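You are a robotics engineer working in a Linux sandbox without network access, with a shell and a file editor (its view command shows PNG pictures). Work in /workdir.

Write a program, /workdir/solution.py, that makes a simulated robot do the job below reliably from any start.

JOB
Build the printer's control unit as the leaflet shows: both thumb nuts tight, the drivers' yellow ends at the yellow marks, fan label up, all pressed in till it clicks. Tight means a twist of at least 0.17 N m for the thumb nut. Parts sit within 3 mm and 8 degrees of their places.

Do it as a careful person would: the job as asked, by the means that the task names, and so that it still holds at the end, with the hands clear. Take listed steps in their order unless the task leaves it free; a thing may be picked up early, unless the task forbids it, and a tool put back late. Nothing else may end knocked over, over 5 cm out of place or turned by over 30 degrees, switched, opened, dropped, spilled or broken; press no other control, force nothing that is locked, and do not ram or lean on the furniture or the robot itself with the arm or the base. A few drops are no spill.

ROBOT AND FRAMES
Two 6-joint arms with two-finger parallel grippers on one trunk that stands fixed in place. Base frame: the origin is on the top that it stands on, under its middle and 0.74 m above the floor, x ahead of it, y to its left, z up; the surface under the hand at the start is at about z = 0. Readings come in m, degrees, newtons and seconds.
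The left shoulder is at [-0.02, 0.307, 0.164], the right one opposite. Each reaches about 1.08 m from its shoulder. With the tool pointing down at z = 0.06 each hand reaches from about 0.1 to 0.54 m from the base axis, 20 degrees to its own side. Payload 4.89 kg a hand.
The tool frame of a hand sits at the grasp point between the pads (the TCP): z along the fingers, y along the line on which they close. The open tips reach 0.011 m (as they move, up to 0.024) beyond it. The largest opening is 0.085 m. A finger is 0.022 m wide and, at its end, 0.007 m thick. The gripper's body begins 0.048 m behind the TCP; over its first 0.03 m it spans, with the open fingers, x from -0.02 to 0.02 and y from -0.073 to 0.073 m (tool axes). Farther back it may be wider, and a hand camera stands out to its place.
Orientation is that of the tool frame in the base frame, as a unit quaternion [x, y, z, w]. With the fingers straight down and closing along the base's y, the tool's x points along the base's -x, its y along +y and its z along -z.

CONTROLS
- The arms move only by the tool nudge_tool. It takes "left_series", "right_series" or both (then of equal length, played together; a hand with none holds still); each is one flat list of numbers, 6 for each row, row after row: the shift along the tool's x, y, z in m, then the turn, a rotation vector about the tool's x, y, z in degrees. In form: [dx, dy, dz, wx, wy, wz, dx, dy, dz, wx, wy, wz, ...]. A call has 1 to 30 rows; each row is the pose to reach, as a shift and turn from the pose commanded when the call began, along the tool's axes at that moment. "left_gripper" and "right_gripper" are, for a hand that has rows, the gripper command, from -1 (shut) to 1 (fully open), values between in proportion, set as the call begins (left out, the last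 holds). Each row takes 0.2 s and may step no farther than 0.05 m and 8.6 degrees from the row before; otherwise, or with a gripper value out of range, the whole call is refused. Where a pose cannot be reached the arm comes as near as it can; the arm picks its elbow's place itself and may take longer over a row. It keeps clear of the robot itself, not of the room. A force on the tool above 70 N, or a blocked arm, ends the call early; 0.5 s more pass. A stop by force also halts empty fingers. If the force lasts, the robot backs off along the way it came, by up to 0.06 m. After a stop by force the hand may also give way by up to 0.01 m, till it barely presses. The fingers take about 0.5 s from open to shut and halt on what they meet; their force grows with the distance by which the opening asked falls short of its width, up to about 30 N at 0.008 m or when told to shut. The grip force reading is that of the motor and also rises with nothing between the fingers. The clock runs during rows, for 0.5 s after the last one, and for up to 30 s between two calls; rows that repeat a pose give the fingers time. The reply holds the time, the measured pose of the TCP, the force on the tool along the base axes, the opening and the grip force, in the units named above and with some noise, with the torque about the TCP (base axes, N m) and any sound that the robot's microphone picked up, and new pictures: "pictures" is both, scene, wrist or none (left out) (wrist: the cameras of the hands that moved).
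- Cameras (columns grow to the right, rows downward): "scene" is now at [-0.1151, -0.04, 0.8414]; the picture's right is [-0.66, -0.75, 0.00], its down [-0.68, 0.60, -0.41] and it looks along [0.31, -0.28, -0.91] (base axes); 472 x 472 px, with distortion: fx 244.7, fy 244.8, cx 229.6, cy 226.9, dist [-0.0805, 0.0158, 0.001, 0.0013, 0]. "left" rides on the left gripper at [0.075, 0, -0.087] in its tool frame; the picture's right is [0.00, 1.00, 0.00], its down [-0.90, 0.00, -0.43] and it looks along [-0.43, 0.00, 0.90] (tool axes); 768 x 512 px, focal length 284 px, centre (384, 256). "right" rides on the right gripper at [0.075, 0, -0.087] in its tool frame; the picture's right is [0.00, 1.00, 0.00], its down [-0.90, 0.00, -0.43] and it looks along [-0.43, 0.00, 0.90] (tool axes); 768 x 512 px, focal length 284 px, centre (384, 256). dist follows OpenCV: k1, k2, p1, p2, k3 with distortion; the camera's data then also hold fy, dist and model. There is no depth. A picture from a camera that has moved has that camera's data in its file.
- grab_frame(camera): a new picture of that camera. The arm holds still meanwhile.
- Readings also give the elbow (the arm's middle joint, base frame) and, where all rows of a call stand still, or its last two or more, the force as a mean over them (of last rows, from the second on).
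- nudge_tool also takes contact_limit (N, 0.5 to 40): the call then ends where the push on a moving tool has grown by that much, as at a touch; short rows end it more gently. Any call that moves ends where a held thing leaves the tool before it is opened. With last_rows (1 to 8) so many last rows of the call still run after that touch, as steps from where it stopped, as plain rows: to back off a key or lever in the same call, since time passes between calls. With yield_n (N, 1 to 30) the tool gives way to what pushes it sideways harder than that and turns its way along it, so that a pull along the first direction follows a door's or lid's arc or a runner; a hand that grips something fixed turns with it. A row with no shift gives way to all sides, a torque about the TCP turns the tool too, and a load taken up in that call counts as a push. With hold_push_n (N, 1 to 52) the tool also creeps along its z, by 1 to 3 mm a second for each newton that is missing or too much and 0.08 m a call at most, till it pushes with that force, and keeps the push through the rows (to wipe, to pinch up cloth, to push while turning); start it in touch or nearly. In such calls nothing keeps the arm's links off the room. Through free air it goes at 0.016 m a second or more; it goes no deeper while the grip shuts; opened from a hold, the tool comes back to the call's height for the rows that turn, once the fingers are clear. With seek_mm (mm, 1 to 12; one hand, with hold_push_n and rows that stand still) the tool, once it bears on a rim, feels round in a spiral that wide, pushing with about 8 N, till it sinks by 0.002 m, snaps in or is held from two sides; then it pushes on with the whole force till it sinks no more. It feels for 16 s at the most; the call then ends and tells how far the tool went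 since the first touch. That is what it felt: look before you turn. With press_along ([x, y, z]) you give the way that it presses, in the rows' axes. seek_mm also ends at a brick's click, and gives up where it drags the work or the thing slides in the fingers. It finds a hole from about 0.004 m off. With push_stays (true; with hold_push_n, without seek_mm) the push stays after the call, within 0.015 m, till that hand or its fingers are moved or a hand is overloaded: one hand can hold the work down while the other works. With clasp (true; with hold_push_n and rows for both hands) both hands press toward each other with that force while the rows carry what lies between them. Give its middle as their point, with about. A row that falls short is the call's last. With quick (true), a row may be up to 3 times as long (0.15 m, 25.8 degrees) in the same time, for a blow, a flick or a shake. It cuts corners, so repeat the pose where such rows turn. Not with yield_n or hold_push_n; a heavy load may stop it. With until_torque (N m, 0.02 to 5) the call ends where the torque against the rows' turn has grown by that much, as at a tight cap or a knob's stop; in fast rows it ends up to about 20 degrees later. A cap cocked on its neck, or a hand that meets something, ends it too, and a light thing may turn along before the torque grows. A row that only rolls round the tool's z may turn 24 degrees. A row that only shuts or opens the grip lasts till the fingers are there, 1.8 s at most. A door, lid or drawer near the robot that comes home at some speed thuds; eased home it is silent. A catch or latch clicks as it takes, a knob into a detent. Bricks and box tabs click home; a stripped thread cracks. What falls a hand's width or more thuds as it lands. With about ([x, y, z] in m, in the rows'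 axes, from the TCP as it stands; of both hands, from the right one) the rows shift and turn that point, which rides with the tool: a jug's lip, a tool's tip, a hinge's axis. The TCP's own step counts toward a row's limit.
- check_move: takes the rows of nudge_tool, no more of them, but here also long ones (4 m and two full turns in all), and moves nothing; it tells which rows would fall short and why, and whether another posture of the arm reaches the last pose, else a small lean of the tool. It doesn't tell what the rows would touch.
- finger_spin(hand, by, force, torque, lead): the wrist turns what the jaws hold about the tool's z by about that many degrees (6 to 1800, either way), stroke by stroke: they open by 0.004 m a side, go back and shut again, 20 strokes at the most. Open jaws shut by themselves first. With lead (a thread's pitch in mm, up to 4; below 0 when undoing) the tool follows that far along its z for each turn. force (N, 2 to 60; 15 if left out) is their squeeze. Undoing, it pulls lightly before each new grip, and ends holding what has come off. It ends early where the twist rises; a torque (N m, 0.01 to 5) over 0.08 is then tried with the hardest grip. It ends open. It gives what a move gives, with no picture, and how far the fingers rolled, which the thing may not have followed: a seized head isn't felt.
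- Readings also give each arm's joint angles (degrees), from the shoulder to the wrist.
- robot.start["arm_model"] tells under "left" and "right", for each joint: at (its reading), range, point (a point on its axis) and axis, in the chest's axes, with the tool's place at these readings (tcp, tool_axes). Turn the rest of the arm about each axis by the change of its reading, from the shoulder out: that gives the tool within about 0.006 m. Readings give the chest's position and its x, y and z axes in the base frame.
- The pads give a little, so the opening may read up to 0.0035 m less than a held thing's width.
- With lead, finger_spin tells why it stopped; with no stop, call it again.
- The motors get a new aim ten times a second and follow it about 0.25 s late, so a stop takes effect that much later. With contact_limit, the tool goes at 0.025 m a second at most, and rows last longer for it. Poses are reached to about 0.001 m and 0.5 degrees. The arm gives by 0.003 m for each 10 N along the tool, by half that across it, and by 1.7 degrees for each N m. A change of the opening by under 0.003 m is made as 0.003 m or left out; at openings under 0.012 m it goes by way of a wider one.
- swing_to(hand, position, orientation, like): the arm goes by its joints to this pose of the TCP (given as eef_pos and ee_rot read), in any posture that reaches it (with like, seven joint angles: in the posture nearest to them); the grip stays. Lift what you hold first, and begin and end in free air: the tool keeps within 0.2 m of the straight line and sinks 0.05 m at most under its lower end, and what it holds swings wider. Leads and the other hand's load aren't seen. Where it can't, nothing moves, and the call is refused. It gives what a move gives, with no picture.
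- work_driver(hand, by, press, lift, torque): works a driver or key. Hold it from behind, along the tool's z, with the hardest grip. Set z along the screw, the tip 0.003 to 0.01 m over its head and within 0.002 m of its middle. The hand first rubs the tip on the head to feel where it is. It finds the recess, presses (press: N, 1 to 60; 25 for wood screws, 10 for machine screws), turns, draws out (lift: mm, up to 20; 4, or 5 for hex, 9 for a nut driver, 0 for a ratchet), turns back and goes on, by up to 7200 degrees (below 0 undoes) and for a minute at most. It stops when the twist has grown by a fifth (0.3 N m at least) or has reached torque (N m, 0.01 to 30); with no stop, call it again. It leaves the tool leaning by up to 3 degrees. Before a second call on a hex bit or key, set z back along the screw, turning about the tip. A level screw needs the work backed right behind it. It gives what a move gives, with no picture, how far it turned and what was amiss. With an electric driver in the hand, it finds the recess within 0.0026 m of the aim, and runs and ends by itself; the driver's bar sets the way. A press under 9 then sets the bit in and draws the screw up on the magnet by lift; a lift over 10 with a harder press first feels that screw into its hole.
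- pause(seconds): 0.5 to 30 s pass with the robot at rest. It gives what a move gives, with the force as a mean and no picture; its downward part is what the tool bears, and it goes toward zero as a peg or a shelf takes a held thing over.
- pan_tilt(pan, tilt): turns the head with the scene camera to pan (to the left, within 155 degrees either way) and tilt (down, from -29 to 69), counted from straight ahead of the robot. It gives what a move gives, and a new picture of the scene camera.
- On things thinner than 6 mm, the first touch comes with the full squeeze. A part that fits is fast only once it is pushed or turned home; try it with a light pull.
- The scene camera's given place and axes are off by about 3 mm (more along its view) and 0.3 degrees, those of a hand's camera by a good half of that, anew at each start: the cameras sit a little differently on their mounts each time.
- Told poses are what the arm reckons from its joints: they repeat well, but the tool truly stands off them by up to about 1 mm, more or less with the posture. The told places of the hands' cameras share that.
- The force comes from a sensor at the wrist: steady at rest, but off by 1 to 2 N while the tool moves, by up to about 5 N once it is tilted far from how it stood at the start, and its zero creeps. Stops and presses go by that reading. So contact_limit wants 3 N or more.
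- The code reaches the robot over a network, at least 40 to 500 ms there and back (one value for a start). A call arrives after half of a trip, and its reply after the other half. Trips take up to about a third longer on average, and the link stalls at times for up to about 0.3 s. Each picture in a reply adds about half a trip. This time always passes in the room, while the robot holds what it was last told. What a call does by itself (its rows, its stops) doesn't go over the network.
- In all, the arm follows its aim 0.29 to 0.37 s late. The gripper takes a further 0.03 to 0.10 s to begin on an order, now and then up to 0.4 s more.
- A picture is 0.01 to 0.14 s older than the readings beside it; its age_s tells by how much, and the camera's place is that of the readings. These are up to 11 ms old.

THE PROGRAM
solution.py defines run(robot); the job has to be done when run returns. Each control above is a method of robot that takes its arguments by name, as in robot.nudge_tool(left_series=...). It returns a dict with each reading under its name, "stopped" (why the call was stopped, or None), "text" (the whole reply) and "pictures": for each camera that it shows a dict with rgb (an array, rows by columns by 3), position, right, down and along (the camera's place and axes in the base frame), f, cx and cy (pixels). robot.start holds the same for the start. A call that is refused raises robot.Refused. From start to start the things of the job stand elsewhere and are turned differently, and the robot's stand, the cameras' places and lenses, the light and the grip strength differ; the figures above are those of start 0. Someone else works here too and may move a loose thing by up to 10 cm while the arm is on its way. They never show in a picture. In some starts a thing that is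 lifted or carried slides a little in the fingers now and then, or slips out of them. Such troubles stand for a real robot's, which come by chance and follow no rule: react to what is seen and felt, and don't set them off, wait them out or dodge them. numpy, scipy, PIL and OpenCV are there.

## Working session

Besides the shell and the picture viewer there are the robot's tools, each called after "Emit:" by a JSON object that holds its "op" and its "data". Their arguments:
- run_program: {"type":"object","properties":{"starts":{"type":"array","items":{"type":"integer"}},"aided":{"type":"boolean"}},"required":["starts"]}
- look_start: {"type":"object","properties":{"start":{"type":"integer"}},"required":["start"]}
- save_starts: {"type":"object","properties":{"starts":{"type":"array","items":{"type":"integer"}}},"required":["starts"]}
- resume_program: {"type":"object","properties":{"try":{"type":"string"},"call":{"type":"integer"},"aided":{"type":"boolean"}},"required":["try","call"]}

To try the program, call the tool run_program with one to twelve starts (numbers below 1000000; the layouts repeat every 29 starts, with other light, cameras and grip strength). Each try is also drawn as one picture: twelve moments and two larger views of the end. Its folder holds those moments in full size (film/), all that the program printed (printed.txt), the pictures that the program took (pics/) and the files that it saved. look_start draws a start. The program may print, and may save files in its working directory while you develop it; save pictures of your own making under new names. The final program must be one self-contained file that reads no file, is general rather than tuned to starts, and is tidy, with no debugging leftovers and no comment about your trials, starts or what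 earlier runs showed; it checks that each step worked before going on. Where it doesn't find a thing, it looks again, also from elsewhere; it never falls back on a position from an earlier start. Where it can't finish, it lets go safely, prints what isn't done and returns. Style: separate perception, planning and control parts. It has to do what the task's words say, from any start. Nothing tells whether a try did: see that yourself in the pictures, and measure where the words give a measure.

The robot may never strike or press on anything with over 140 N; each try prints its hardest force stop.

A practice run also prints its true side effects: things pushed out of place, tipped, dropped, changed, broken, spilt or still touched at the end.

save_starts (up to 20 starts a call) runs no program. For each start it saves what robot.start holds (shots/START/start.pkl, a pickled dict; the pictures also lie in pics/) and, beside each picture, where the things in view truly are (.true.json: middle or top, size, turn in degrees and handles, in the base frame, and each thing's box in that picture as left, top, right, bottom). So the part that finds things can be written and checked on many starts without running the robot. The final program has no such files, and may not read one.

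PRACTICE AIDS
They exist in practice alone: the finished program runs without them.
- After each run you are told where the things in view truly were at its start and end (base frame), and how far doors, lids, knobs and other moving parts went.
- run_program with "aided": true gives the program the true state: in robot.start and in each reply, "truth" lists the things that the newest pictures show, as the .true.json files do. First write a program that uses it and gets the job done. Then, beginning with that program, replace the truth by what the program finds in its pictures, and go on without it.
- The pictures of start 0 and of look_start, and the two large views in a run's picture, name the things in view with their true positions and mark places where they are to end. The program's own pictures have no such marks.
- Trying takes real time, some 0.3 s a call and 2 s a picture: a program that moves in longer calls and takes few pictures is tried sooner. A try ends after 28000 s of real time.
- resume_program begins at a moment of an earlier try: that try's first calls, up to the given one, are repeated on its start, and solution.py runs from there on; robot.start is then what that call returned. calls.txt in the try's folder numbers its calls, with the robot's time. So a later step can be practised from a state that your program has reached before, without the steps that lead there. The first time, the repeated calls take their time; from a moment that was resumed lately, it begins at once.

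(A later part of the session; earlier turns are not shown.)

```bash
cd /workdir && cat src/40_scene.py src/30_fit.py; cat dev/t112.py
```

```text
class Thing:
    """Something at a known pose; a raised thing lies on another, not on the table."""

    def __init__(self, kind, frame, raised=False):
        self.kind, self.frame, self.raised = kind, frame, raised

    @property
    def centre(self):
        return apply(self.frame, self.kind.shape.centre)

    def seat(self, offset):
        """A level place on the thing."""
        seat = self.frame @ offset
        return flat_pose(*seat[:3, 3], yaw_of(seat))

    def relocate(self, colourings, reach, trust):
        """Find the thing near where it is thought to be; returns the best sighting, convincing or not."""
        best = sight(self.kind, colourings, self.frame)
        if self.raised:
            best = best._replace(bareness=0.7)
        else:
            other = search(self.kind, colourings, self.centre * (1, 1, 0), reach)
            best = other if other.worth > best.worth + trust else best
        if best.is_convincing:
            self.frame = self.kind.nearest_twin(best.frame, self.frame)
        return best

    def refit(self, picture, offset, least=0.38):
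        """Fit the unit or the stand so that a place on it is where a picture shows it; tells whether the
        fit has the least likeness. The board's outline is left out, as its shadow looks much like it."""
        def fitted(start):
            frame = start
            for twists, reduction, margin in ((ON_TABLE, 2, 4 * MM), (ON_SUPPORT, 1, 1.5 * MM)):
                view = picture.within(marks, frame, margin) if 'pcb' in marks.materials else picture
                frame, likeness = fit_pose(marks, [view], frame, twists, (reduction,), 5)
            sight_line = (frame @ offset - picture.eye)[:3, 3]
            frame = shifted(frame, -sight_line * frame[2, 3] / sight_line[2])
            return likeness - 50 * max(distance(frame @ offset, start @ offset) - 3 * MM, 0), frame

        marks, level = self.kind.marks, flat_pose(*self.frame[:2, 3], 0, yaw_of(self.frame))
        if np.sum(picture.covered_by(marks, level, 0) & picture.usable) < 1000:
            return True
        fits = [fitted(level)]
        if fits[0][0] < 0.6:
            rough, likeness = fit_pose(self.kind.shape, [picture], level, ON_TABLE, (4, 2), 5)
            fits += [fitted(rough), (min(likeness, 0.4), rough)]
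        quality, frame = max(fits, key=lambda fit: fit[0])
        if quality > least:
            self.frame = frame
        return quality > least


class Scene:
    """What is known of the table: the unit as far as it is built, loose things and clutter."""

    def __init__(self, arm_bases):
        self.arm_bases, self.survey, self.clutter = arm_bases, None, unsurveyed_heights()
        self.unit, self.done, self.loose, self.guesses = None, [], [], {}

    def remap(self, pictures):
        """Start anew from pictures of the whole table; tells whether the chassis is in them."""
        survey, kind = Survey([Colouring(picture) for picture in pictures], self.arm_bases), unit_kind(self.done)
        views = survey.views(kind, self.unit.centre) if self.unit else None
        sightings = itertools.chain([sight(kind, views, self.unit.frame)] if views else [], survey.sightings(kind))
        found = next((sighting for sighting in sightings if sighting.worth > 1.55), None)
        if found is None:
            return False
        self.survey, self.unit, self.loose, self.guesses = survey, Thing(kind, found.frame), [], {}
        self.explain(self.unit)
        for kind in (BOARD, BRIDGE, STAND):
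            found = None if any(step.kind is kind for step in self.done) else next(survey.sightings(kind), None)
            if found and found.worth > 1.9:
                self.add(Thing(kind, found.frame))
        return True

    def suspects(self, kind):
        """Things that may be of a kind and haven't been looked at closely yet."""
        if kind not in self.guesses:
            self.guesses[kind] = self.survey.sightings(kind)
        for guess in self.guesses[kind]:
            yield Thing(kind, guess.frame)
        for stand, holder in itertools.product(self.known(STAND), HOLDERS * (kind in FUSES)):
            yield Thing(kind, stand.seat(holder), raised=True)

    def known(self, kind):
        return [thing for thing in self.loose if thing.kind is kind]

    def add(self, thing):
        self.loose.append(thing)
        self.explain(thing)

    def explain(self, thing):
        self.survey.explain([thing])
        self.clutter = self.survey.heights()

    def learn(self, picture):
        colouring = Colouring(picture)
        self.survey.carve(colouring)
        self.clutter = self.survey.heights()
        return colouring

    def tick_off(self, step):
        self.done.append(step)
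        self.unit.kind = unit_kind(self.done)

    def take_back(self):
        self.done.pop()
        self.unit.kind = unit_kind(self.done)

    def terrain(self, without=None):
        things = self.loose + [self.unit] * (self.unit is not None)
        return Terrain(self.clutter, [thing for thing in things if thing is not without])


def fit_in_hand(kind, colouring, tool, expected, up):
    """How a part sits in the tool frame, or None if that can't be seen.

    The picture tells little about its distance from the camera. That follows from the height at which
    it was picked up (`up` is in the tool frame), or else from the way in which it can have slid.
    """
    def fitted(guess, turns, handicap):
        twists = freedoms(tool[:3, :3], (1.5, 0.5, 1.5), (0, turns, 0))
        frame, likeness = fit_pose(kind.marks, [picture], tool @ guess, twists, (2, 1))
        worth, frame = likeness + 0.6 * colouring.match(kind.shape, frame)[0], inverse(tool) @ frame
        return worth - handicap, likeness, frame

    picture, centre = colouring.picture, apply(expected, kind.shape.centre)
    shows_tilt = kind.shape.radius > 30 * MM
    fits = [fitted(expected, 0, 0)]
    fits += [fitted(shifted(expected, -up * drop * MM), 0, 0.03 if shows_tilt else 0.15) for drop in (3, 6, 9)]
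    _, likeness, frame = max(fits, key=lambda fit: fit[0])
    if shows_tilt:
        fits += [fitted(twisted(frame, np.array([0, 0, 0, 0, tilt * DEG, 0]), centre), 5, 0.06)
                 for tilt in ((0,) if likeness > 0.6 else (0, 14, -14))]
    _, likeness, frame = max(fits, key=lambda fit: fit[0])
    if likeness < 0.4:
        return None
    ray, shift = unit(centre - (inverse(tool) @ picture.eye)[:3, 3]), apply(frame, kind.shape.centre) - centre
    if np.linalg.norm(np.cross(shift, ray)) > 2 * MM or angle_between(frame, expected) > 0.1 * DEG:
        doubt = np.eye(3) + 9 * (np.outer(up, up) + np.outer(tool[2, :3], tool[2, :3]))
    else:
        doubt = np.eye(3) - 0.75 * np.outer(up, up)
    noise = 0.04 * np.eye(3) + np.outer(ray, ray) * (40 * MM / kind.shape.radius) ** 2
    return shifted(frame, doubt @ np.linalg.solve(doubt + noise, shift) - shift)


# =============================================================================
# Perception: pictures, drawing shapes into them and fitting their poses
# =============================================================================

class Picture:
    """A pinhole picture with the pose of its camera (x right, y down, z along)."""

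    def __init__(self, rgb, eye, focal, centre, usable=None):
        self.rgb, self.eye, self.focal, self.centre = rgb, eye, focal, np.asarray(centre, float)
        self.usable = np.ones(rgb.shape[:2], bool) if usable is None else usable
        self.size, self.balance = np.array(rgb.shape[1::-1]), None

    @classmethod
    def from_reply(cls, data):
        rgb, focal, centre = np.asarray(data['rgb']), data['f'], (data['cx'], data['cy'])
        usable = None
        if data.get('dist') is not None:
            lens = np.array([[focal, 0, centre[0]], [0, data.get('fy', focal), centre[1]], [0, 0, 1]])
            ideal = np.array([[focal, 0, centre[0]], [0, focal, centre[1]], [0, 0, 1]])
            u, v = cv2.initUndistortRectifyMap(lens, np.asarray(data['dist'], float), None, ideal,
                                               rgb.shape[1::-1], cv2.CV_32FC1)
            usable = (u >= 0) & (v >= 0) & (u <= rgb.shape[1] - 1) & (v <= rgb.shape[0] - 1)
            rgb = cv2.remap(rgb, u, v, cv2.INTER_CUBIC, borderMode=cv2.BORDER_REPLICATE)
        eye = pose(data['position'], axes_from(data['along'], np.asarray(data['down'], float)))
        return cls(rgb, eye, focal, np.array(centre) - 0.5, usable)

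    def reduced(self, factor):
        if factor == 1:
            return self
        size = self.size // factor
        cut = np.s_[:size[1] * factor, :size[0] * factor]
        rgb = cv2.resize(self.rgb[cut], size, interpolation=cv2.INTER_AREA)
        usable = cv2.resize(self.usable[cut] * np.uint8(255), size, interpolation=cv2.INTER_AREA)
        return Picture(rgb, self.eye, self.focal / factor, (self.centre + 0.5) / factor - 0.5, usable == 255)

    def project(self, points):
        local = apply(inverse(self.eye), points)
        return self.centre + self.focal * local[..., :2] / np.maximum(local[..., 2:], 5 * MM)

    def rays(self, pixels):
        local = (np.asarray(pixels) - self.centre) / self.focal
        return np.concatenate([local, np.ones_like(local[..., :1])], -1) @ self.eye[:3, :3].T

    def on_level(self, pixels, z):
        """The points at height z that these pixels show."""
        rays = self.rays(pixels)
        return self.eye[:3, 3] + rays * (z - self.eye[2, 3]) / np.minimum(rays[..., 2:], -1e-3)

    def shows(self, points):
        pixels = np.round(self.project(points)).astype(int)
        inside = np.all((pixels >= 0) & (pixels < self.size), -1)
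        pixels = np.clip(pixels, 0, self.size - 1)
        return inside & self.usable[pixels[..., 1], pixels[..., 0]]

    def window(self, shape, frame, margin, clip=True):
        """Left, top, right and bottom of the pixels round a shape."""
        pixels = self.project(apply(frame, shape.vertices))
        low = np.floor(pixels.min(0)).astype(int) - margin
        high = np.ceil(pixels.max(0)).astype(int) + margin + 1
        if clip:
            low, high = np.clip(low, 0, self.size), np.clip(high, 0, self.size)
        return (*low, *high)

    def draw(self, shape, frame, window, fine=1):
        """Shade numbers and inverse depths of a shape, with fine x fine samples a pixel."""
        left, top, right, bottom = window
        size = np.array([right - left, bottom - top]) * fine
        shades, nearness = np.zeros(size[::-1], np.uint16), np.zeros(size[::-1], np.float32)
        local = inverse(self.eye) @ frame
        points, normals = apply(local, shape.vertices), shape.normals @ local[:3, :3].T
        offsets = np.sum(normals * apply(local, shape.anchors), 1)
        focal, centre = self.focal * fine, (self.centre - (left, top) + 0.5) * fine - 0.5
        near = 1 / np.maximum(points[:, 2], 5 * MM)
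        pixels = centre + focal * points[:, :2] * near[:, None]
        columns = ((np.arange(size[0]) - centre[0]) / focal).astype(np.float32)
        rows = ((np.arange(size[1]) - centre[1]) / focal).astype(np.float32)[:, None]
        shown = np.flatnonzero(offsets < -1e-4)
        corners = pixels[shape.faces[shown]]
        low, high = np.maximum(corners.min(1), 0).astype(int), np.minimum(corners.max(1) + 2, size).astype(int)
        faces = zip(np.int32(np.round((corners - low[:, None]) * 16)), low.tolist(), high.tolist(),
                    (normals[shown] / offsets[shown, None]).tolist(), near[shape.faces[shown]].max(1).tolist(),
                    shape.shade_of[shown])
        for outline, (u0, v0), (u1, v1), (a, b, c), nearest, shade in faces:
            if u1 > u0 and v1 > v0:
                plane = np.minimum(a * columns[u0:u1] + (b * rows[v0:v1] + c), nearest)
                plane *= cv2.fillConvexPoly(np.zeros(plane.shape, np.uint8), outline, 1, shift=4)
                so_far = nearness[v0:v1, u0:u1]
                shades[v0:v1, u0:u1][plane > so_far] = shade
                np.maximum(so_far, plane, out=so_far)
        return shades, nearness

    def covered_by(self, shape, frame, margin):
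        """The pixels that show a shape or lie within a margin of it."""
        shades, _ = self.draw(shape, frame, (0, 0, *self.size))
        return cv2.dilate(shades, disc(margin)) > 0

    def only(self, pixels):
        picture = Picture(self.rgb, self.eye, self.focal, self.centre, self.usable & pixels)
        picture.balance = self.balance
        return picture

    def without(self, shape, frame):
        return self.only(~self.covered_by(shape, frame, 4))

    def within(self, shape, frame, margin):
        """The picture with all left out that isn't a margin (m) inside of a shape's outline."""
        width = int(margin * self.focal / (self.eye[2, 3] - apply(frame, shape.centre)[2]))
        return self.only(cv2.erode(np.uint8(self.covered_by(shape, frame, 0)), disc(width)) > 0)

    def behind(self, spheres):
        """The pixels in which spheres, given as rows of (x, y, z, radius), hide what lies on the table."""
        rays = self.rays(np.moveaxis(np.indices(self.size // 4), 0, -1) * 4 + 1.5)
        rays /= np.linalg.norm(rays, axis=2, keepdims=True)
        hidden = np.zeros(rays.shape[:2], bool)
        for offset, radius in zip(spheres[:, :3] - self.eye[:3, 3], spheres[:, 3]):
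            along = rays @ offset
            inside = along ** 2 - offset @ offset + radius ** 2
            entry = self.eye[2, 3] + rays[..., 2] * (along - np.sqrt(np.abs(inside)))
            hidden |= (along > 0) & (inside > 0) & (entry > 25 * MM)
        return cv2.resize(np.uint8(hidden.T), self.size, interpolation=cv2.INTER_NEAREST) > 0


def disc(radius):
    return cv2.getStructuringElement(cv2.MORPH_ELLIPSE, (2 * radius + 1, 2 * radius + 1))


def blur(image, sigma):
    return cv2.GaussianBlur(image, (0, 0), sigma, borderType=cv2.BORDER_REPLICATE)


def local_mean(image, weight, sigma):
    return blur(image * weight[..., None], sigma) / (blur(weight, sigma)[..., None] + 1e-12)


class Overlay:
    """A shape drawn over a picture, each shade in the colour that the picture has there."""
    FINE, SOFTNESS, DETAIL = 3, 1.05, 3.0

    def __init__(self, picture, shape, frame):
        self.picture, self.shape = picture, shape
        self.window = left, top, right, bottom = picture.window(shape, frame, 9)
        self.empty = min(right - left, bottom - top) < 12
        if self.empty:
            return
        self.seen = blur(picture.rgb[top:bottom, left:right] / np.float32(255), 0.6)
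        fine, nearness = picture.draw(shape, frame, self.window, self.FINE)
        middle = np.s_[self.FINE // 2::self.FINE, self.FINE // 2::self.FINE]
        self.shades = fine[middle]
        lettering = cv2.dilate(shape.lettered[self.shades], disc(2)) > 0
        self.usable = np.float32(picture.usable[top:bottom, left:right] & ~lettering)
        self.nearness = cv2.dilate(np.ascontiguousarray(nearness[middle]), np.ones((5, 5)))
        self.active = (self.nearness > 0) & (self.usable > 0)
        self.empty = self.active.sum() < 30
        if self.empty:
            return
        outside = self.usable * (self.nearness == 0)
        self.ground = local_mean(self.seen, outside + np.float32(1e-4) * self.usable, 2.5)
        self.colours = np.zeros((len(shape.materials), 3), np.float32)
        self.colours += self._shade_means(self.seen)
        for _ in range(2):
            self.colours = np.clip(self.colours + self._shade_means(self.seen - self.paint(fine)), 0, 1)
        self.painted = self.paint(fine)
        self.residual = self.detail(self.seen - self.painted)[self.active]

    def _shade_means(self, image):
        shades, weight, count = self.shades.ravel(), self.usable.ravel(), len(self.colours)
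        sums = [np.bincount(shades, image[..., i].ravel() * weight, count) for i in range(3)]
        area = np.bincount(shades, weight, count)
        fallback = image[self.active].mean(0)
        return ((np.column_stack(sums) + 0.01 * fallback) / (area[:, None] + 0.01)).astype(np.float32)

    def paint(self, fine):
        table = np.zeros((len(self.colours), 4), np.float32)
        table[1:, :3], table[0, 3] = self.colours[1:], 1
        layers = cv2.resize(np.take(table, fine, 0), self.seen.shape[1::-1], interpolation=cv2.INTER_AREA)
        layers = blur(layers, self.SOFTNESS)
        return layers[..., :3] + layers[..., 3:] * self.ground

    def detail(self, image):
        return image - local_mean(image, self.usable + np.float32(1e-4), self.DETAIL)

    def likeness(self):
        """How well the drawn edges match those in the picture, from -1 to 1."""
        if self.empty:
            return 0.0
        seen, painted = self.detail(self.seen)[self.active], self.detail(self.painted)[self.active]
        return float(np.sum(seen * painted) / np.sqrt(np.sum(seen ** 2) * np.sum(painted ** 2) + 1e-12))

    def slopes(self, twists, centre):
        """How the drawing changes under each of these twists of the shape."""
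        rows, columns = np.nonzero(self.active)
        pixels = np.column_stack([columns + self.window[0], rows + self.window[1]])
        points = self.picture.eye[:3, 3] + self.picture.rays(pixels) / self.nearness[self.active][:, None]
        along_u = cv2.Sobel(self.painted, -1, 1, 0, ksize=1, scale=0.5)[self.active]
        along_v = cv2.Sobel(self.painted, -1, 0, 1, ksize=1, scale=0.5)[self.active]
        change, out = np.zeros_like(self.seen), []
        for twist in twists:
            moved = points + 1e-5 * (twist[:3] + np.cross(twist[3:], points - centre))
            flow = (self.picture.project(moved) - pixels) / 1e-5
            change[self.active] = -along_u * flow[:, :1] - along_v * flow[:, 1:]
            out.append(self.detail(change)[self.active].ravel())
        return np.column_stack(out).astype(float)

    def weights(self):
        size = np.sum(self.residual ** 2, 1)
        scale = max(2.5 * np.mean(size), 1e-5)
        return np.repeat(1 / (scale + size), 3)


def freedoms(rotation, shifts, turns):
    """Twists along and about three axes, each as large as is to be expected (mm, degrees)."""
    twists = np.zeros((6, 6))
    twists[:3, :3] = (rotation * shifts).T * MM
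    twists[3:, 3:] = (rotation * turns).T * DEG
    return twists[np.any(twists, 1)]


ON_TABLE = freedoms(np.eye(3), (8, 8, 0), (0, 0, 12))
ON_SUPPORT = freedoms(np.eye(3), (8, 8, 1.5), (0, 0, 12))


def likeness_of(shape, pictures, frame):
    return np.mean([Overlay(picture, shape, frame).likeness() for picture in pictures])


def fit_pose(shape, pictures, guess, twists, reductions=(2, 1), rounds=6):
    """Move a shape along the given twists till its edges lie on those in the pictures.

    Returns the pose and its likeness.
    """
    centre, amounts, frame, overlays = apply(guess, shape.centre), np.zeros(len(twists)), guess, []
    for factor in reductions:
        views = [picture.reduced(factor) for picture in pictures]
        if factor == 1 < reductions[0] and likeness_of(shape, views, guess) > likeness_of(shape, views, frame):
            amounts, frame = np.zeros(len(twists)), guess
        for _ in range(rounds):
            overlays = [Overlay(view, shape, frame) for view in views]
            normal, pull, sweep = np.eye(len(twists)), -amounts, 0.0
            for overlay in overlays:
                if not overlay.empty:
                    slopes = overlay.slopes(twists, centre)
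                    weighted = slopes.T * overlay.weights() / 4
                    normal, pull = normal + weighted @ slopes, pull + weighted @ overlay.residual.ravel()
            step = 1.3 * np.linalg.solve(normal, pull)
            amounts = amounts + step
            before, frame = frame, twisted(guess, amounts @ twists, centre)
            for view in views:
                moves = view.project(apply(frame, shape.vertices)) - view.project(apply(before, shape.vertices))
                sweep = max(sweep, np.abs(moves).max())
            if sweep < 0.08:
                break
    return frame, float(np.mean([overlay.likeness() for overlay in overlays]))
exec(open('/workdir/dev/rp.py').read())
cv2.setNumThreads(1); ims=[]; E=[]
for r in RUNS('019'):
    M=metas(r); P={m['n']:m for m in M if m['tag']=='pic'}; H={m['n']:m for m in M if m['tag']=='hand'}; last=None; th=None; out=[]
    for m in M:
        if m['tag']=='hand':
            e=m['expected']
            if last is not None and last['kind']==m['kind'] and np.allclose(last['up'],m['up']): e=last['e']; m['first']=False
            else: m['first']=True
            m['e']=e; last=m
        if m['tag']=='refit' and m['kind']=='fuse stand':
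            h=H[m['n']]; k=KINDS[h['kind']]; p=pic(P[m['n']]); f=fit_in_hand(k,Colouring(p),h['tool'],h['e'],h['up']); f=h['e'] if f is None else f
            p=p.without(k.shape,h['tool']@f)
            if h['first'] or th is None: th=Thing(STAND,m['before'])
            b=th.seat(m['offset']); ok=th.refit(p,m['offset']); a=th.seat(m['offset']); l=Overlay(p,STAND.marks,th.frame).likeness()
            T=[t for t in m['truth'] if t['name']=='fuse stand']
            err=(th.frame[:2,3]-T[0]['centre'][:2])*1e3 if T else None
            print(r[-3:],m['n'],'far ' if h['first'] else 'near',ok,round(l,2),rel(b,a),'err',err,round(yaw_of(th.frame)/DEG,1),'px',np.sum(p.covered_by(STAND.marks,th.frame,0)&p.usable))
            q=Picture(np.where(p.usable[...,None],p.rgb,p.rgb//2),p.eye,p.focal,p.centre,p.usable)
            if not h['first']: ims.append(tile(q,STAND.shape,th.frame,260,f"{r[-3:]} {m['n']} {l:.2f}",1.0))
sheet(ims[:24],6)
```

```bash
cd /workdir && cat dev/rp.py; cat dev/dbg.py; grep -n -i -A14 "def stand_pieces" src/20_models.py; grep -n "STAND\|HOLDERS" src/20_models.py; ls; ls runs 2>/dev/null | tail -30
```

```text
# replay of the pictures of a run
exec(open('/workdir/dev/lib.py').read())
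KINDS['fuse stand']=STAND
def metas(run):
    out=[]
    with open(f'/workdir/runs/{run}/meta.pkl','rb') as f:
        while True:
            try: out.append(pickle.load(f))
            except EOFError: break
    hand={m['n']:m['hand'] for m in out if m['tag']=='pic'}; pm={m['n']:m for m in out if m['tag']=='pic'}
    files=sorted((f[:-5] for f in glob.glob(f'/workdir/runs/{run}/pics/*.json') if not f.split('/')[-1].startswith('000')),key=lambda f:int(f.split('/')[-1].split('_')[0])); base={}; i=0
    for m in out:
        if m['tag']=='pic' and m['n'] not in base:
            j=i
            while j<len(files) and np.linalg.norm(np.array(json.load(open(files[j]+'.json'))['position'])-m['eye'][:3,3])>0.009: j+=1
            if j<len(files): base[m['n']]=files[j]; i=j+1
    for m in out: m['run']=run; m['hand']=hand.get(m['n']); m['file']=base.get(m['n'])
    out=[m for m in out if m['file']]
    if int(run[:3])<=18:
        mount={}
        for h in ('left','right'):
            m=next(m for m in out if m['tag']=='pic' and m['hand']==h); p=pic(m); mount[h]=HandCamera(p,m['tool'],m['gap']).mount
        for m in out: m['eye']=pm[m['n']]['tool']@mount[m['hand']]; m['gap']=pm[m['n']]['gap']
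    else:
        for m in out: m['gap']=pm[m['n']]['gap']
    return out
class _B: pass
def pic(m):
    base=m['file']
    d=json.load(open(base+'.json')); rgb=cv2.imread(base+'.png')[...,::-1].copy()
    p=Picture(rgb,m['eye'],d['f'],np.array((d['cx'],d['cy']))-0.5,cv2.imdecode(np.frombuffer(m['usable'],np.uint8),0)>0)
    p.balance=_B(); p.balance.cast=m['cast']; return p
def sheet(ims,n,name='a'):
    ims=list(ims)
    while len(ims)%n: ims.append(np.zeros_like(ims[0]))
    cv2.imwrite(f'/workdir/v/{name}.png',np.vstack([np.hstack(ims[i:i+n]) for i in range(0,len(ims),n)])[...,::-1])
def rel(a,b):
    d=inverse(a)@b; return f'{np.round(d[:3,3]*1e3,1)} {np.round(Rotation.from_matrix(d[:3,:3]).as_rotvec(degrees=True),1)}'
RUNS=lambda n: sorted(os.path.basename(r) for r in glob.glob(f'/workdir/runs/{n}_start*'))
# development wrappers: tiles of fits and a log of what was decided
TILES=[]
def _u8(x): return (np.clip(x,0,1)*255).astype(np.uint8)
def tile(p,shape,frame,size=200,text='',margin=1.4):
    l,t,r,b=p.window(shape,frame,2,clip=False); h=min(int(max(r-l,b-t)*margin/2)+2,384); cu,cv=np.clip(((l+r)//2,(t+b)//2),0,(768,512))
    w=(cu-h,cv-h,cu+h,cv+h); f=max(1,int(np.ceil(size/(2*h))))
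    M=np.array([[f,0,-w[0]*f+(f-1)/2],[0,f,-w[1]*f+(f-1)/2]],float)
    im=cv2.warpAffine(cv2.LUT(p.rgb,_u8((np.arange(256)/255)**0.7)),M,(2*h*f,2*h*f),flags=cv2.INTER_CUBIC)
    sh,_=p.draw(shape,frame,w,f); e=(sh!=np.roll(sh,1,0))|(sh!=np.roll(sh,1,1))
    im[e]=(im[e]*0.5+np.array([255,0,255])*0.5).astype(np.uint8)
    im=cv2.resize(im,(size,size),interpolation=cv2.INTER_AREA)
    cv2.putText(im,text,(2,11),0,0.38,(255,255,0),1); return im
def keep(name,im):
    TILES.append(1); cv2.imwrite(f'T{G.n:04d}_{len(TILES):03d}_{name}.jpg',im[...,::-1],[cv2.IMWRITE_JPEG_QUALITY,93])
def rel(a,b):
    d=inverse(a)@b; return f'{np.round(d[:3,3]*1e3,1)} {np.round(Rotation.from_matrix(d[:3,:3]).as_rotvec(degrees=True),1)}'
def note(*a): log(f'[{G.n} {G.clock:.0f}s]',*a)

def meta(tag,picture,**k):
    with open('meta.pkl','ab') as f: pickle.dump(dict(tag=tag,n=G.n,eye=picture.eye,usable=cv2.imencode('.png',np.uint8(picture.usable))[1].tobytes(),cast=picture.balance.cast,truth=G.truth,**k),f)
def wrap_method(cls,name):
    def deco(f):
        old=getattr(cls,name); setattr(cls,name,lambda self,*a,**k: f(old,self,*a,**k))
    return deco
def near_truth(c,r=0.012):
    T=[t for t in (G.truth or []) if np.linalg.norm(np.array(t['centre'][:2])-c[:2])<r]
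    return [(t['name'],np.round((np.array(t['centre'])-c)*1e3,1).tolist(),t.get('tilt')) for t in T]
@wrap_method(Arm,'picture')
def _(old,self):
    p=old(self); meta('pic',p,hand=self.name,tool=self.tool,gap=self.gap); return p
@wrap_method(Thing,'relocate')
def _(old,self,colourings,reach,trust):
    before=self.frame; s=old(self,colourings,reach,trust); kind=self.kind
    t=f'{kind.name[:6]} L{s.likeness:.2f} A{s.agreement:.2f} B{s.bareness:.2f}'; c=apply(s.frame,kind.shape.centre)
    note('see' if trust else 'examine',t,'OK' if s.is_convincing else 'NO',np.round(c,4),np.round(s.frame[2,:3],2),rel(before,kind.nearest_twin(s.frame,before)),near_truth(c))
    meta('see',colourings[-1].picture,kind=kind.name,before=before,frame=s.frame,raised=self.raised,views=len(colourings))
    keep('see',tile(colourings[-1].picture,kind.shape,s.frame,200,f'{G.n} '+t)); return s
_fih=fit_in_hand
def fit_in_hand(kind,colouring,tool,guess,up):
    picture=colouring.picture; f=_fih(kind,colouring,tool,guess,up); g=guess if f is None else f; l=Overlay(picture,kind.marks,tool@g).likeness()
    note('inhand',kind.name,'NONE' if f is None else '',round(l,2),rel(np.eye(4),pose(g[:3,3]-guess[:3,3],g[:3,:3]@guess[:3,:3].T)))
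    meta('hand',picture,kind=kind.name,tool=tool,expected=guess,up=up,frame=f)
    keep('hand',tile(picture,kind.shape,tool@g,200,f'{G.n} {l:.2f}')); return f
@wrap_method(Thing,'refit')
def _(old,self,picture,offset,least=0.38):
    before=self.frame; t=time.time(); ok=old(self,picture,offset,least); l=Overlay(picture,self.kind.marks,self.frame).likeness(); B=offset
    note('refit',self.kind.name,ok,round(l,2),rel(before@B,self.frame@B),'z',round(self.frame[2,3]*1e3,1),f'{time.time()-t:.1f}s')
    meta('refit',picture,kind=self.kind.name,before=before,frame=self.frame,done=len(CELL.scene.done),steps=[ALL.index(s) for s in CELL.scene.done],offset=offset)
    keep('unit',tile(picture,self.kind.marks,self.frame,500,f'{G.n} {l:.2f}',1.0)); return ok
def dump(planner):
    sc=CELL.scene; th=planner.thing
    pickle.dump(dict(clutter=sc.clutter,unit=sc.unit.frame,done=len(sc.done),kind=th.kind.name,thing=th.frame,raised=th.raised,seats=planner.seats,loose=[(t.kind.name,t.frame) for t in sc.loose if t is not th],joints=[a.joints for a in CELL.arms]),open(f'state{G.n}.pkl','wb'))
@wrap_method(TransferPlanner,'next_transfer')
def _(old,self,shunned=()):
    t=time.time(); tr=old(self,shunned)
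    if tr is None: note('NOPLAN',self.kind.name,self.thing.centre,f'{time.time()-t:.1f}s'); dump(self)
    else: note('plan',self.kind.name,tr.arm.name,'final' if tr.final else 'table','ROUGH'*tr.grasp.rough,'lean',round(lean_of(self.thing.frame@tr.grasp.frame)/DEG),round(lean_of(tr.target@tr.grasp.frame)/DEG),'w',round(tr.grasp.width*1e3,1),'area',round(tr.grasp.area*1e6),tr.target[:2,3],f'{time.time()-t:.1f}s')
    return tr
@wrap_method(Cell,'pick')
def _(old,self,planner,transfer):
    ok=old(self,planner,transfer); note('picked' if ok else 'REPLAN',transfer.arm.gap); return ok
@wrap_method(Cell,'survey')
def _(old,self):
    global CELL
    CELL=self; t=time.time(); old(self); note('survey',self.scene.unit.frame[:3,3],round(yaw_of(self.scene.unit.frame)/DEG),[t.kind.name for t in self.scene.loose],f'{time.time()-t:.0f}s')
@wrap_method(Cell,'let_go')
def _(old,self,room):
    h=self.hold; note('let_go',h.kind.name,'foot z',round(apply(h.arm.tool@h.frame,h.kind.shape.vertices)[:,2].min()*1e3,1),'F',h.arm.force); old(self,room)
@wrap_method(Cell,'bear_on')
def _(old,self,step):
    arm,tool=old(self,step); note('bear',step.kind.name,arm.name,None if tool is None else round((arm.tool[2,3]-tool[2,3])*1e3,1),'gap',arm.gap); return arm,tool
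@wrap_method(Hold,'feed')
def _(old,self,seat,short):
    self.seat=seat; n=G.n; ok=old(self,seat,short); note('feed',self.kind.name,ok,'short',round(short*1e3,1),'calls',G.n-n,rel(seat,self.arm.tool@self.frame),'tool',np.round(inverse(self.arm.tool)[:3,:3]@((self.arm.tool@self.frame)[:3,3]-seat[:3,3])*(1e3,1e3,0),1)); return ok
@wrap_method(Hold,'feel_round')
def _(old,self):
    rim=self.arm.tool; n=G.n; h=self.height_over(self.seat); ok=old(self); a=rim[:3,1]; d=self.arm.tool[:3,3]-rim[:3,3]
    note('feel',self.kind.name,ok,'rim',round(h*1e3,1),'probes',G.n-n,'moved',np.round(np.array([d@np.cross(UP,a),d@a,d[2]])*1e3,1),'F',self.arm.force); return ok
@wrap_method(Hold,'is_walled')
def _(old,self):
    h=self.height_over(self.seat); ok=old(self); note('walled',ok,round(h*1e3,1)); return ok
@wrap_method(Arm,'press')
def _(old,self,forces,widen=False):
    z=self.tool; n=G.n; old(self,forces,widen); note('press',forces,'calls',G.n-n-1,'click',self.clicked,'moved',np.round((self.tool-z)[:3,3]*1e3,1),'gap',self.gap)
@wrap_method(Arm,'spin')
def _(old,self,*a):
    z=self.tool; n=G.n; ok=old(self,*a); note('spin',ok,'calls',G.n-n,'moved',np.round((self.tool-z)[:3,3]*1e3,1),self.reply['stopped']); return ok
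@wrap_method(Task,'carry_out')
def _(old,self):
    note('=====',self.kind.name,f'wall {time.time()-G.t0:.0f} cpu {time.process_time():.0f} mem {mem()}'); ok=old(self); note('result',ok); return ok
_T=Trouble.__init__
def _ti(self,*a): _T(self,*a); note('TROUBLE',*a,[f.name for f in traceback.extract_stack()[-7:-1] if f.name not in('_','<lambda>')])
Trouble.__init__=_ti
def guard(robot,calls,wall):
    global G
    G=Guard(robot,calls,wall); return G
_run=run
82:def stand_pieces():
83-    pieces = block('steel', 0, 0, 72, 40, 0, 4.3)
84-    for x in HOLDER_XS:
85-        pieces += socket('steel holder', x, 0, 8.4, 22.5, 4.3, 12, 2.3) + block('black', x, 0, 2.4, 17, 4.3, 9)
86-    return pieces
87-
88-
89-DRIVER_XS, TERMINAL_XS = (-64, -34.5, -5, 24.5, 54), (-46, -17, 12)
90-STUDS, POSTS = ((-78, -43), (78, 43)), ((-78, 16), (78, -43))
91-BOARD_TOP, SOCKET_TOP = 2, 10.2
92-BOARD_ON_CHASSIS = pose(np.array([-50, 0, 13.3]) * MM)
93-
94-
95-def board_pieces():
96-    def slots(x, y, spacing, length):
232:STAND = Kind('fuse stand', 'steel', stand_pieces(), symmetry=2)
233:HOLDERS = [pose(np.array([x, 0, 5.2]) * MM) for x in HOLDER_XS]
dev
pics
runs
shots
solution.py
src
src_v1
start0
v
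015_start123
015_start125
016_start4
017_start4
018_start120
018_start129
018_start130
018_start131
018_start132
018_start133
018_start134
018_start136
018_start137
018_start138
019_start145
019_start146
019_start148
019_start150
019_start151
019_start152
020_start150
021_start19
022_start19
023_start145
023_start147
023_start149
023_start153
024_start149
024_start150
024_start153
```

```bash
cd /workdir && cat src/20_models.py | sed -n 1,330p
```

```text
# =============================================================================
# The kit: shapes (mm, origin under the middle), handles and places
# =============================================================================

def placed(pieces, frame):
    """The pieces shifted and turned about z by a frame."""
    return [Piece(piece.material, piece.outline @ frame[:2, :2].T + frame[:2, 3],
                  piece.z0 + frame[2, 3], piece.z1 + frame[2, 3]) for piece in pieces]


def pin_headers(spacing, count, top):
    pieces = []
    for x in (-spacing / 2, spacing / 2):
        pieces += block('black', x, 0, 2.5, 2.54 * count, 5.9, top)
        for i in range(count):
            pieces += block('brass', x, (i - (count - 1) / 2) * 2.54, 1, 1, 0, 5.9)
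    return pieces


def driver_pieces():
    pieces = (pin_headers(12.7, 8, 8) + block('purple', 0, 0, 15.2, 20.3, 8, 9.6)
              + block('yellow', 0, -7.2, 9.7, 5.3, 9.6, 14.6) + rod('steel', 0, -7.2, 1.3, 14.6, 14.9, 8)
              + block('navy base', 0, 2.5, 12, 12, 9.6, 12))
    for fin in range(5):
        pieces += block('navy', (fin - 2) * 2.72, 2.5, 1, 12, 12, 23.5)
    return pieces


def relay_pieces():
    return (pin_headers(14, 4, 8.1) + block('white', 0, 0, 19.6, 15.7, 8.1, 24)
            + block('white lettering', 0, 0, 15, 9.5, 24, 24.05))


def radio_pieces():
    return (pin_headers(21.1, 8, 8.6) + block('black pcb', 0, 0, 24, 22.2, 8.6, 10.3)
            + block('steel', 0, 0, 16.9, 19.5, 10.3, 19.3) + rod('brass nut', 0, 0, 3, 19.3, 23.4, 6)
            + rod('black antenna', 0, 0, 4.5, 23.4, 37.2))


def terminal_pieces():
    pieces = block('green', 0, 0, 18.6, 12.6, 7, 20.8) + block('green plug', 0, 0, 15.2, 8.5, 0, 7)
    for x in (-4.5, 4.5):
        pieces += rod('black', x, 0, 2, 20.8, 20.9, 8)
        pieces += block('copper', x, -4.6, 4.2, 1.6, 20.8, 21.6) + block('copper', x, 4.6, 4.2, 1.6, 20.8, 21.6)
    return pieces


def fuse_pieces(colour):
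    return (block(colour, 0, 0, 5, 18.8, 6.8, 19) + block(colour + ' lettering', 0, 0, 4, 8, 19, 19.05)
            + block('steel', 0, -4.7, 0.8, 5.3, 0, 6.8) + block('steel', 0, 4.7, 0.8, 5.3, 0, 6.8))


def nut_pieces():
    return (rod('brass', 0, 0, 11.8, 8.5, 18, 24) + rod('brass collar', 0, 0, 6.1, 0, 8.5)
            + rod('black', 0, 0, 3, -0.05, 18.05))


def fan_pieces():
    pieces = (block('black', 0, 0, 50, 50, 0, 15) + rod('black well', 0, 0, 23.1, 15, 15.05, 24)
              + block('black', 0, 0, 46, 2.6, 15, 15.1) + block('black', 0, 0, 2.6, 46, 15, 15.1)
              + rod('white', 0, 0, 10.4, 15, 15.2, 24))
    for x, y in itertools.product((-20, 20), repeat=2):
        pieces += rod('black hole', x, y, 3, 15, 15.05)
    return pieces


def bridge_pieces():
    pieces = block('orange', 0, 0, 52, 128, 50, 54) + rod('open', 0, 0, 14, 54, 54.05, 16)
    for side in (-1, 1):
        pieces += block('orange', 0, side * 62, 52, 4, 8.3, 50) + block('orange', 0, side * 62, 39, 4, 0, 8.3)
        pieces += block('orange', side * 24.5, 0, 3, 120, 42, 50)
    for x, y in itertools.product((-20, 20), repeat=2):
        pieces += rod('orange peg', x, y, 2.6, 54, 64, 8)
    return pieces


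HOLDER_XS = (-20.1, 20.1)


def stand_pieces():
    pieces = block('steel', 0, 0, 72, 40, 0, 4.3)
    for x in HOLDER_XS:
        pieces += socket('steel holder', x, 0, 8.4, 22.5, 4.3, 12, 2.3) + block('black', x, 0, 2.4, 17, 4.3, 9)
    return pieces


DRIVER_XS, TERMINAL_XS = (-64, -34.5, -5, 24.5, 54), (-46, -17, 12)
STUDS, POSTS = ((-78, -43), (78, 43)), ((-78, 16), (78, -43))
BOARD_TOP, SOCKET_TOP = 2, 10.2
BOARD_ON_CHASSIS = pose(np.array([-50, 0, 13.3]) * MM)


def board_pieces():
    def slots(x, y, spacing, length):
        return sum((socket('black', x + side * spacing / 2, y, 5, length, BOARD_TOP, SOCKET_TOP, 0.9)
                    for side in (-1, 1)), [])

    pieces = block('pcb', 0, 0, 170, 100, 0, BOARD_TOP) + slots(-52, -2, 14, 14.2) + slots(52, -2, 21, 23.2)
    for x, y in STUDS + POSTS:
        pieces += rod('brass', x, y, 5.7, BOARD_TOP, 2.05, 16) + rod('open', x, y, 2.7, BOARD_TOP, 2.1)
    for x in DRIVER_XS:
        pieces += slots(x, 31, 12.7, 23.3) + block('yellow', x, 15.6, 12.3, 5.2, BOARD_TOP, 2.05)
    for x in TERMINAL_XS:
        pieces += socket('green', x, -36, 20, 14, BOARD_TOP, SOCKET_TOP, 1.2)
    for colour, x in (('red', 39), ('blue', 62)):
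        pieces += block(colour, x, -34, 17, 29, BOARD_TOP, 2.05)
        pieces += socket('black', x, -34, 6, 19.7, BOARD_TOP, SOCKET_TOP, 0.9)
    pieces += block('steel', 2.5, -3.1, 34, 16, BOARD_TOP, 5)
    for fin in range(8):
        pieces += block('steel', 2.5 + (fin - 3.5) * 4.6, -3.1, 1.8, 16, 5, 27.7)
    return pieces


def fixture_pieces():
    """The studs, posts, bridge sockets and printed outline, in the frame of the seated board."""
    pieces = []
    for x, y in STUDS + POSTS:
        pieces += rod('brass', x, y, 4.8, -9, 0) + rod('steel', x, y, 2.3, 0, 13 if (x, y) in STUDS else 6, 8)
    for side in (-1, 1):
        pieces += socket('orange', 0, side * 62.5, 47, 10.2, -9, 1, 1.5)
        pieces += block('steel line', 0, side * 49.7, 166, 0.8, -9, -8.95)
        pieces += block('steel line', side * 84.8, 0, 0.8, 96, -9, -8.95)
    return pieces


def chassis_pieces():
    return (block('steel', 0, 0, 304, 144.6, 0, 4) + placed(fixture_pieces(), BOARD_ON_CHASSIS)
            + block('steel supply', 107.2, 7.7, 70.5, 112.2, 4, 40) + block('white', 107.7, -20.5, 60.6, 43.2, 40, 40.05)
            + block('black', 107.5, -53, 58, 10, 4, 17))


def grounded(shape, rotation):
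    """The pose in which a turned shape touches the table, with its centre of mass over the origin."""
    x, y, _ = rotation @ shape.mass_centre
    return pose((-x, -y, -np.min(shape.vertices @ rotation[2])), rotation)


def resting_poses(shape, lying):
    """The ways in which a shape can lie: upright, in the given turns (axis, degrees) and however
    else its outline allows."""
    turns = [(0, 0)] + [(axis, angle * DEG) for axis, angle in lying]
    for axis in (0, 1):
        plane = [1 - axis, 2]
        hull = cv2.convexHull(np.float32(shape.vertices[:, plane] / MM))[:, 0] * MM
        for a, b in zip(hull, np.roll(hull, -1, 0)):
            along, up = unit(b - a), np.zeros(3)
            foot = np.dot(shape.mass_centre[plane] - a, along)
            up[plane] = unit(shape.mass_centre[plane] - a - foot * along)
            if 2 * MM < foot < np.linalg.norm(b - a) - 2 * MM:
                turns.append((axis, np.arctan2(up[1] - up[0], up[2])))
    return [grounded(shape, turn(axis, angle)) for axis, angle in turns]


def stands_firmly(shape, rest):
    """Whether a shape that rests like this would come back from a lean of 12 degrees."""
    points, height = apply(rest, shape.vertices), apply(rest, shape.mass_centre)[2]
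    feet = cv2.convexHull(np.float32(points[points[:, 2] < 2 * MM, :2] / MM))
    return cv2.pointPolygonTest(feet, (0, 0), True) * MM > height * np.tan(12 * DEG)


Handle = namedtuple('Handle', 'axis low high')


def handles(axes, x, y, width, depth, z0, z1):
    """A box (mm) that the fingers may pinch along each of the named axes."""
    low, high = np.array([x - width / 2, y - depth / 2, z0]), np.array([x + width / 2, y + depth / 2, z1])
    return [Handle('xy'.index(axis), low * MM, high * MM) for axis in axes]


Fit = namedtuple('Fit', 'travel catch floor top spread tap')


def fit(travel, catch, floor, top, spread=0, tap=2.4):
    """How a part goes into its place, in mm: how far it sinks in all, under what height it is surely
    in, how high above its foot the fingers stay, how high and far apart they can press on it, and
    how far under the rim the springy arm must aim to get it started."""
    return Fit(*np.multiply((travel, catch, floor, top, spread, tap), MM))


class Kind:
    """A kind of part; it looks the same in `symmetry` turns about its z."""

    def __init__(self, name, colour, pieces, grips=(), symmetry=1, fit=None, lying=(), marks=None):
        self.name, self.colour, self.shape, self.handles, self.fit = name, colour, Shape(pieces), grips, fit
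        self.marks = Shape(marks) if marks else self.shape
        size = self.shape.high - self.shape.low
        self.is_large, self.is_squat = self.shape.radius > 40 * MM, size[2] < 0.8 * min(size[:2])
        self.twins = [flat_pose(0, 0, 0, 2 * np.pi * i / symmetry) for i in range(symmetry)]
        self.rests = []
        for rest in resting_poses(self.shape, lying):
            if all((rest @ twin)[2, :3] @ other[2, :3] < 0.95 for twin in self.twins for other in self.rests):
                self.rests.append(rest)
        if self.is_large and self.is_squat:
            del self.rests[1:]
        self.firm_rests = [rest for rest in self.rests if stands_firmly(self.shape, rest)]

    def rest_of(self, frame):
        """The resting pose that is most like a pose on the table."""
        return max((rest @ twin for rest in self.rests for twin in self.twins),
                   key=lambda rest: round(rest[2, :3] @ frame[2, :3], 3))

    def nearest_twin(self, frame, other):
        return min((frame @ twin for twin in self.twins), key=lambda twin: angle_between(twin, other))

    def settled(self, frame):
        """The pose that a part comes to rest in when it is let go on the table like this."""
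        toppling = Rotation.align_vectors([UP], [frame[:3, :3] @ self.rest_of(frame)[2, :3]])[0].as_matrix()
        return shifted(grounded(self.shape, toppling @ frame[:3, :3]), apply(frame, self.shape.mass_centre) * (1, 1, 0))


BOARD = Kind('board', 'pcb', board_pieces(), handles('yx', 2.5, -3.1, 34, 16, 12, 27.7), 1, fit(13, 3, 13, 27.7))
NUT = Kind('thumb nut', 'brass', nut_pieces(), handles('x', 0, 0, 23.6, 23.6, 8.5, 18), 12, fit(11, 7, 10.3, 18))
DRIVER = Kind('driver', 'navy', driver_pieces(),
              handles('x', 0, 2.5, 12, 12, 9.6, 23.6) + handles('y', 0, 0, 15.2, 20.7, 5.9, 9.6),
              1, fit(5.9, 3.7, 10, 23.6))
RADIO = Kind('radio', 'black', radio_pieces(),
             handles('xy', 0, 0, 16.9, 19.5, 10.3, 19.3) + handles('x', 0, 0, 24, 21, 5.9, 10.3),
             2, fit(5.9, 3.7, 10.6, 19.3, 13.5, tap=7), [(0, 100)])
RELAY = Kind('relay', 'white', relay_pieces(), handles('xy', 0, 0, 19.6, 15.7, 8.1, 24),
             2, fit(5.9, 3.7, 9, 24, tap=7))
TERMINAL = Kind('terminal block', 'green', terminal_pieces(), handles('xy', 0, 0, 18.6, 12.6, 7, 20.8),
                2, fit(7, 4.4, 9.5, 21.2))
FUSES = RED_FUSE, BLUE_FUSE = [
    Kind(colour + ' fuse', colour, fuse_pieces(colour), handles('xy', 0, 0, 5, 18.8, 6.8, 19),
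         2, fit(6.8, 4.2, 8, 19, tap=7)) for colour in ('red', 'blue')]
BRIDGE = Kind('fan bridge', 'orange', bridge_pieces(),
              handles('x', 0, 0, 52, 24, 42, 54) + handles('y', 0, -62, 52, 4, 8.3, 42)
              + handles('y', 0, 62, 52, 4, 8.3, 42), 2, fit(8.3, 4.8, 12, 54, 34))
FAN = Kind('fan', 'black', fan_pieces(), handles('xy', 0, 0, 50, 50, 0, 15), 4, fit(10, 6, 3, 15, 42))
STAND = Kind('fuse stand', 'steel', stand_pieces(), symmetry=2)
HOLDERS = [pose(np.array([x, 0, 5.2]) * MM) for x in HOLDER_XS]


class Step:
    """A part and its seat on the chassis, given in the frame of the seated board (mm)."""

    def __init__(self, kind, x, y, z):
        self.kind, self.seat = kind, BOARD_ON_CHASSIS @ pose(np.array([x, y, z]) * MM)


LEAFLET = ([Step(BOARD, 0, 0, 0)] + [Step(NUT, x, y, BOARD_TOP) for x, y in STUDS]
           + [Step(DRIVER, x, 31, SOCKET_TOP - 5.9) for x in DRIVER_XS]
           + [Step(RADIO, 52, -2, SOCKET_TOP - 5.9), Step(RELAY, -52, -2, SOCKET_TOP - 5.9)]
           + [Step(TERMINAL, x, -36, SOCKET_TOP - 7) for x in TERMINAL_XS]
           + [Step(RED_FUSE, 39, -34, SOCKET_TOP - 6.8), Step(BLUE_FUSE, 62, -34, SOCKET_TOP - 6.8)]
           + [Step(BRIDGE, 0, 0, -7.3), Step(FAN, 0, 0, 46.7)])
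KIT = [step.kind for step in LEAFLET]


def unit_kind(steps):
    """The chassis with the parts of these steps on it."""
    parts = [piece for step in steps for piece in placed(step.kind.shape.pieces, step.seat)
             if step.kind is BOARD or piece.z1 > BOARD_ON_CHASSIS[2, 3] + (SOCKET_TOP + 0.1) * MM]
    marks = [piece for piece in fixture_pieces() if not (parts and piece.material == 'steel line')]
    return Kind('chassis', 'steel', chassis_pieces() + parts, marks=placed(marks, BOARD_ON_CHASSIS) + parts)


# =============================================================================
# The robot: gripper geometry and arm kinematics
# =============================================================================

PAD_WIDTH, PAD_LENGTH, PAD_THICKNESS, PAD_CORNER, FULL_GAP = 22 * MM, 37.5 * MM, 6.5 * MM, 3.5 * MM, 85 * MM
SIDEWAYS = pose(rotation=np.array([[0, 0, 1], [1, 0, 0], [0, 1, 0]]))
FACE_ON = pose(rotation=np.array([[0, 1, 0], [0, 0, 1], [1, 0, 0]]))


def fingertip_reach(gap):
    """How far the fingertips stand beyond the TCP at this opening."""
    return np.sqrt(0.0575 ** 2 - (0.037 - (FULL_GAP - gap) / 2) ** 2) - 0.033


def pad_outline(tip):
    """The face of a pad as (z, x) corners in the tool frame."""
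    half, c = PAD_WIDTH / 2, PAD_CORNER
    side = [(tip - PAD_LENGTH, half), (tip - c, half), (tip - 0.3 * c, half - 0.3 * c), (tip, half - c)]
    return np.array([(z, -x) for z, x in side] + side[::-1])


def pads_shape(gap):
    """Both pads, to be drawn at tool @ FACE_ON."""
    outline, pieces = pad_outline(fingertip_reach(gap)), []
    for side in (-1, 1):
        for material, depths in (('pad', (0, 1.3 * MM)), ('finger', (1.3 * MM, PAD_THICKNESS))):
            pieces.append(Piece(f'{material} {side}', outline, *sorted(side * (gap / 2 + np.array(depths)))))
    return Shape(pieces)


def linkage_shape(gap):
    """The links that carry the pads and, after them, the palm; to be drawn at tool @ SIDEWAYS."""
    inner, tip = gap / 2 / MM, fingertip_reach(gap) / MM
    knuckle = 68 if inner < 30 else 72
    outlines = [(8, [(inner + 6, tip - 5), (inner + 11, tip - 9), (inner + 14, tip - 22), (inner + 14, tip - 40),
                     (inner + 6, tip - 40)]),
                (14, [(inner, tip - 37), (inner + 11, tip - 36), (inner + 27, tip - 43), (inner + 27, tip - 56),
                      (inner, tip - 50)]),
                (14, [(inner + 20, tip - 44), (inner + 33, tip - 47), (knuckle, -68), (knuckle - 2, -96), (42, -96)]),
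                (20, [(inner + 5, tip - 41), (inner + 17, tip - 44), (20, -86), (5, -82), (inner + 2, tip - 50)]),
                (20, [(0, -48), (25, -50), (42, -80), (0, -96)])]
    return Shape([Piece('link', cv2.convexHull(np.float32(outline) * np.float32((side, 1)))[:, 0] * MM,
                        -half * MM, half * MM) for half, outline in outlines for side in (-1, 1)])


def edge_points(shape, spacing):
    """Points along all edges of a shape."""
    points = []
    for piece in shape.pieces:
        rim = np.vstack([np.linspace(a, b, int(np.linalg.norm(b - a) / spacing) + 1, endpoint=False)
                         for a, b in zip(piece.outline, np.roll(piece.outline, -1, 0))])
        for z in np.linspace(piece.z0, piece.z1, int((piece.z1 - piece.z0) / spacing) + 2):
            corners = rim if z in (piece.z0, piece.z1) else piece.outline
            points.append(np.column_stack([corners, np.full(len(corners), z)]))
    return np.vstack(points)


def housing_points():
    """The gripper's housing, the camera on its stalk and the box opposite, in the tool frame."""
    pieces = block('box', -44, 0, 28, 28, -121, -87) + block('stalk', 55, 0, 36, 10, -125, -108)
    for z in range(-105, -280, -25):
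        pieces += rod('housing', 0, 0, 38, z - 12, z, 20)
    camera = apply(pose((0.08, 0, -0.101), turn(1, -25 * DEG)),
                   edge_points(Shape(block('camera', 0, 0, 24, 24, -12, 12)), 9 * MM))
    return np.vstack([edge_points(Shape(pieces), 13 * MM), camera])


@functools.cache
def gripper_points(gap_mm):
    """Points on the fingers, and points on the rest of the gripper, in the tool frame."""
    links = linkage_shape(gap_mm * MM).pieces
```

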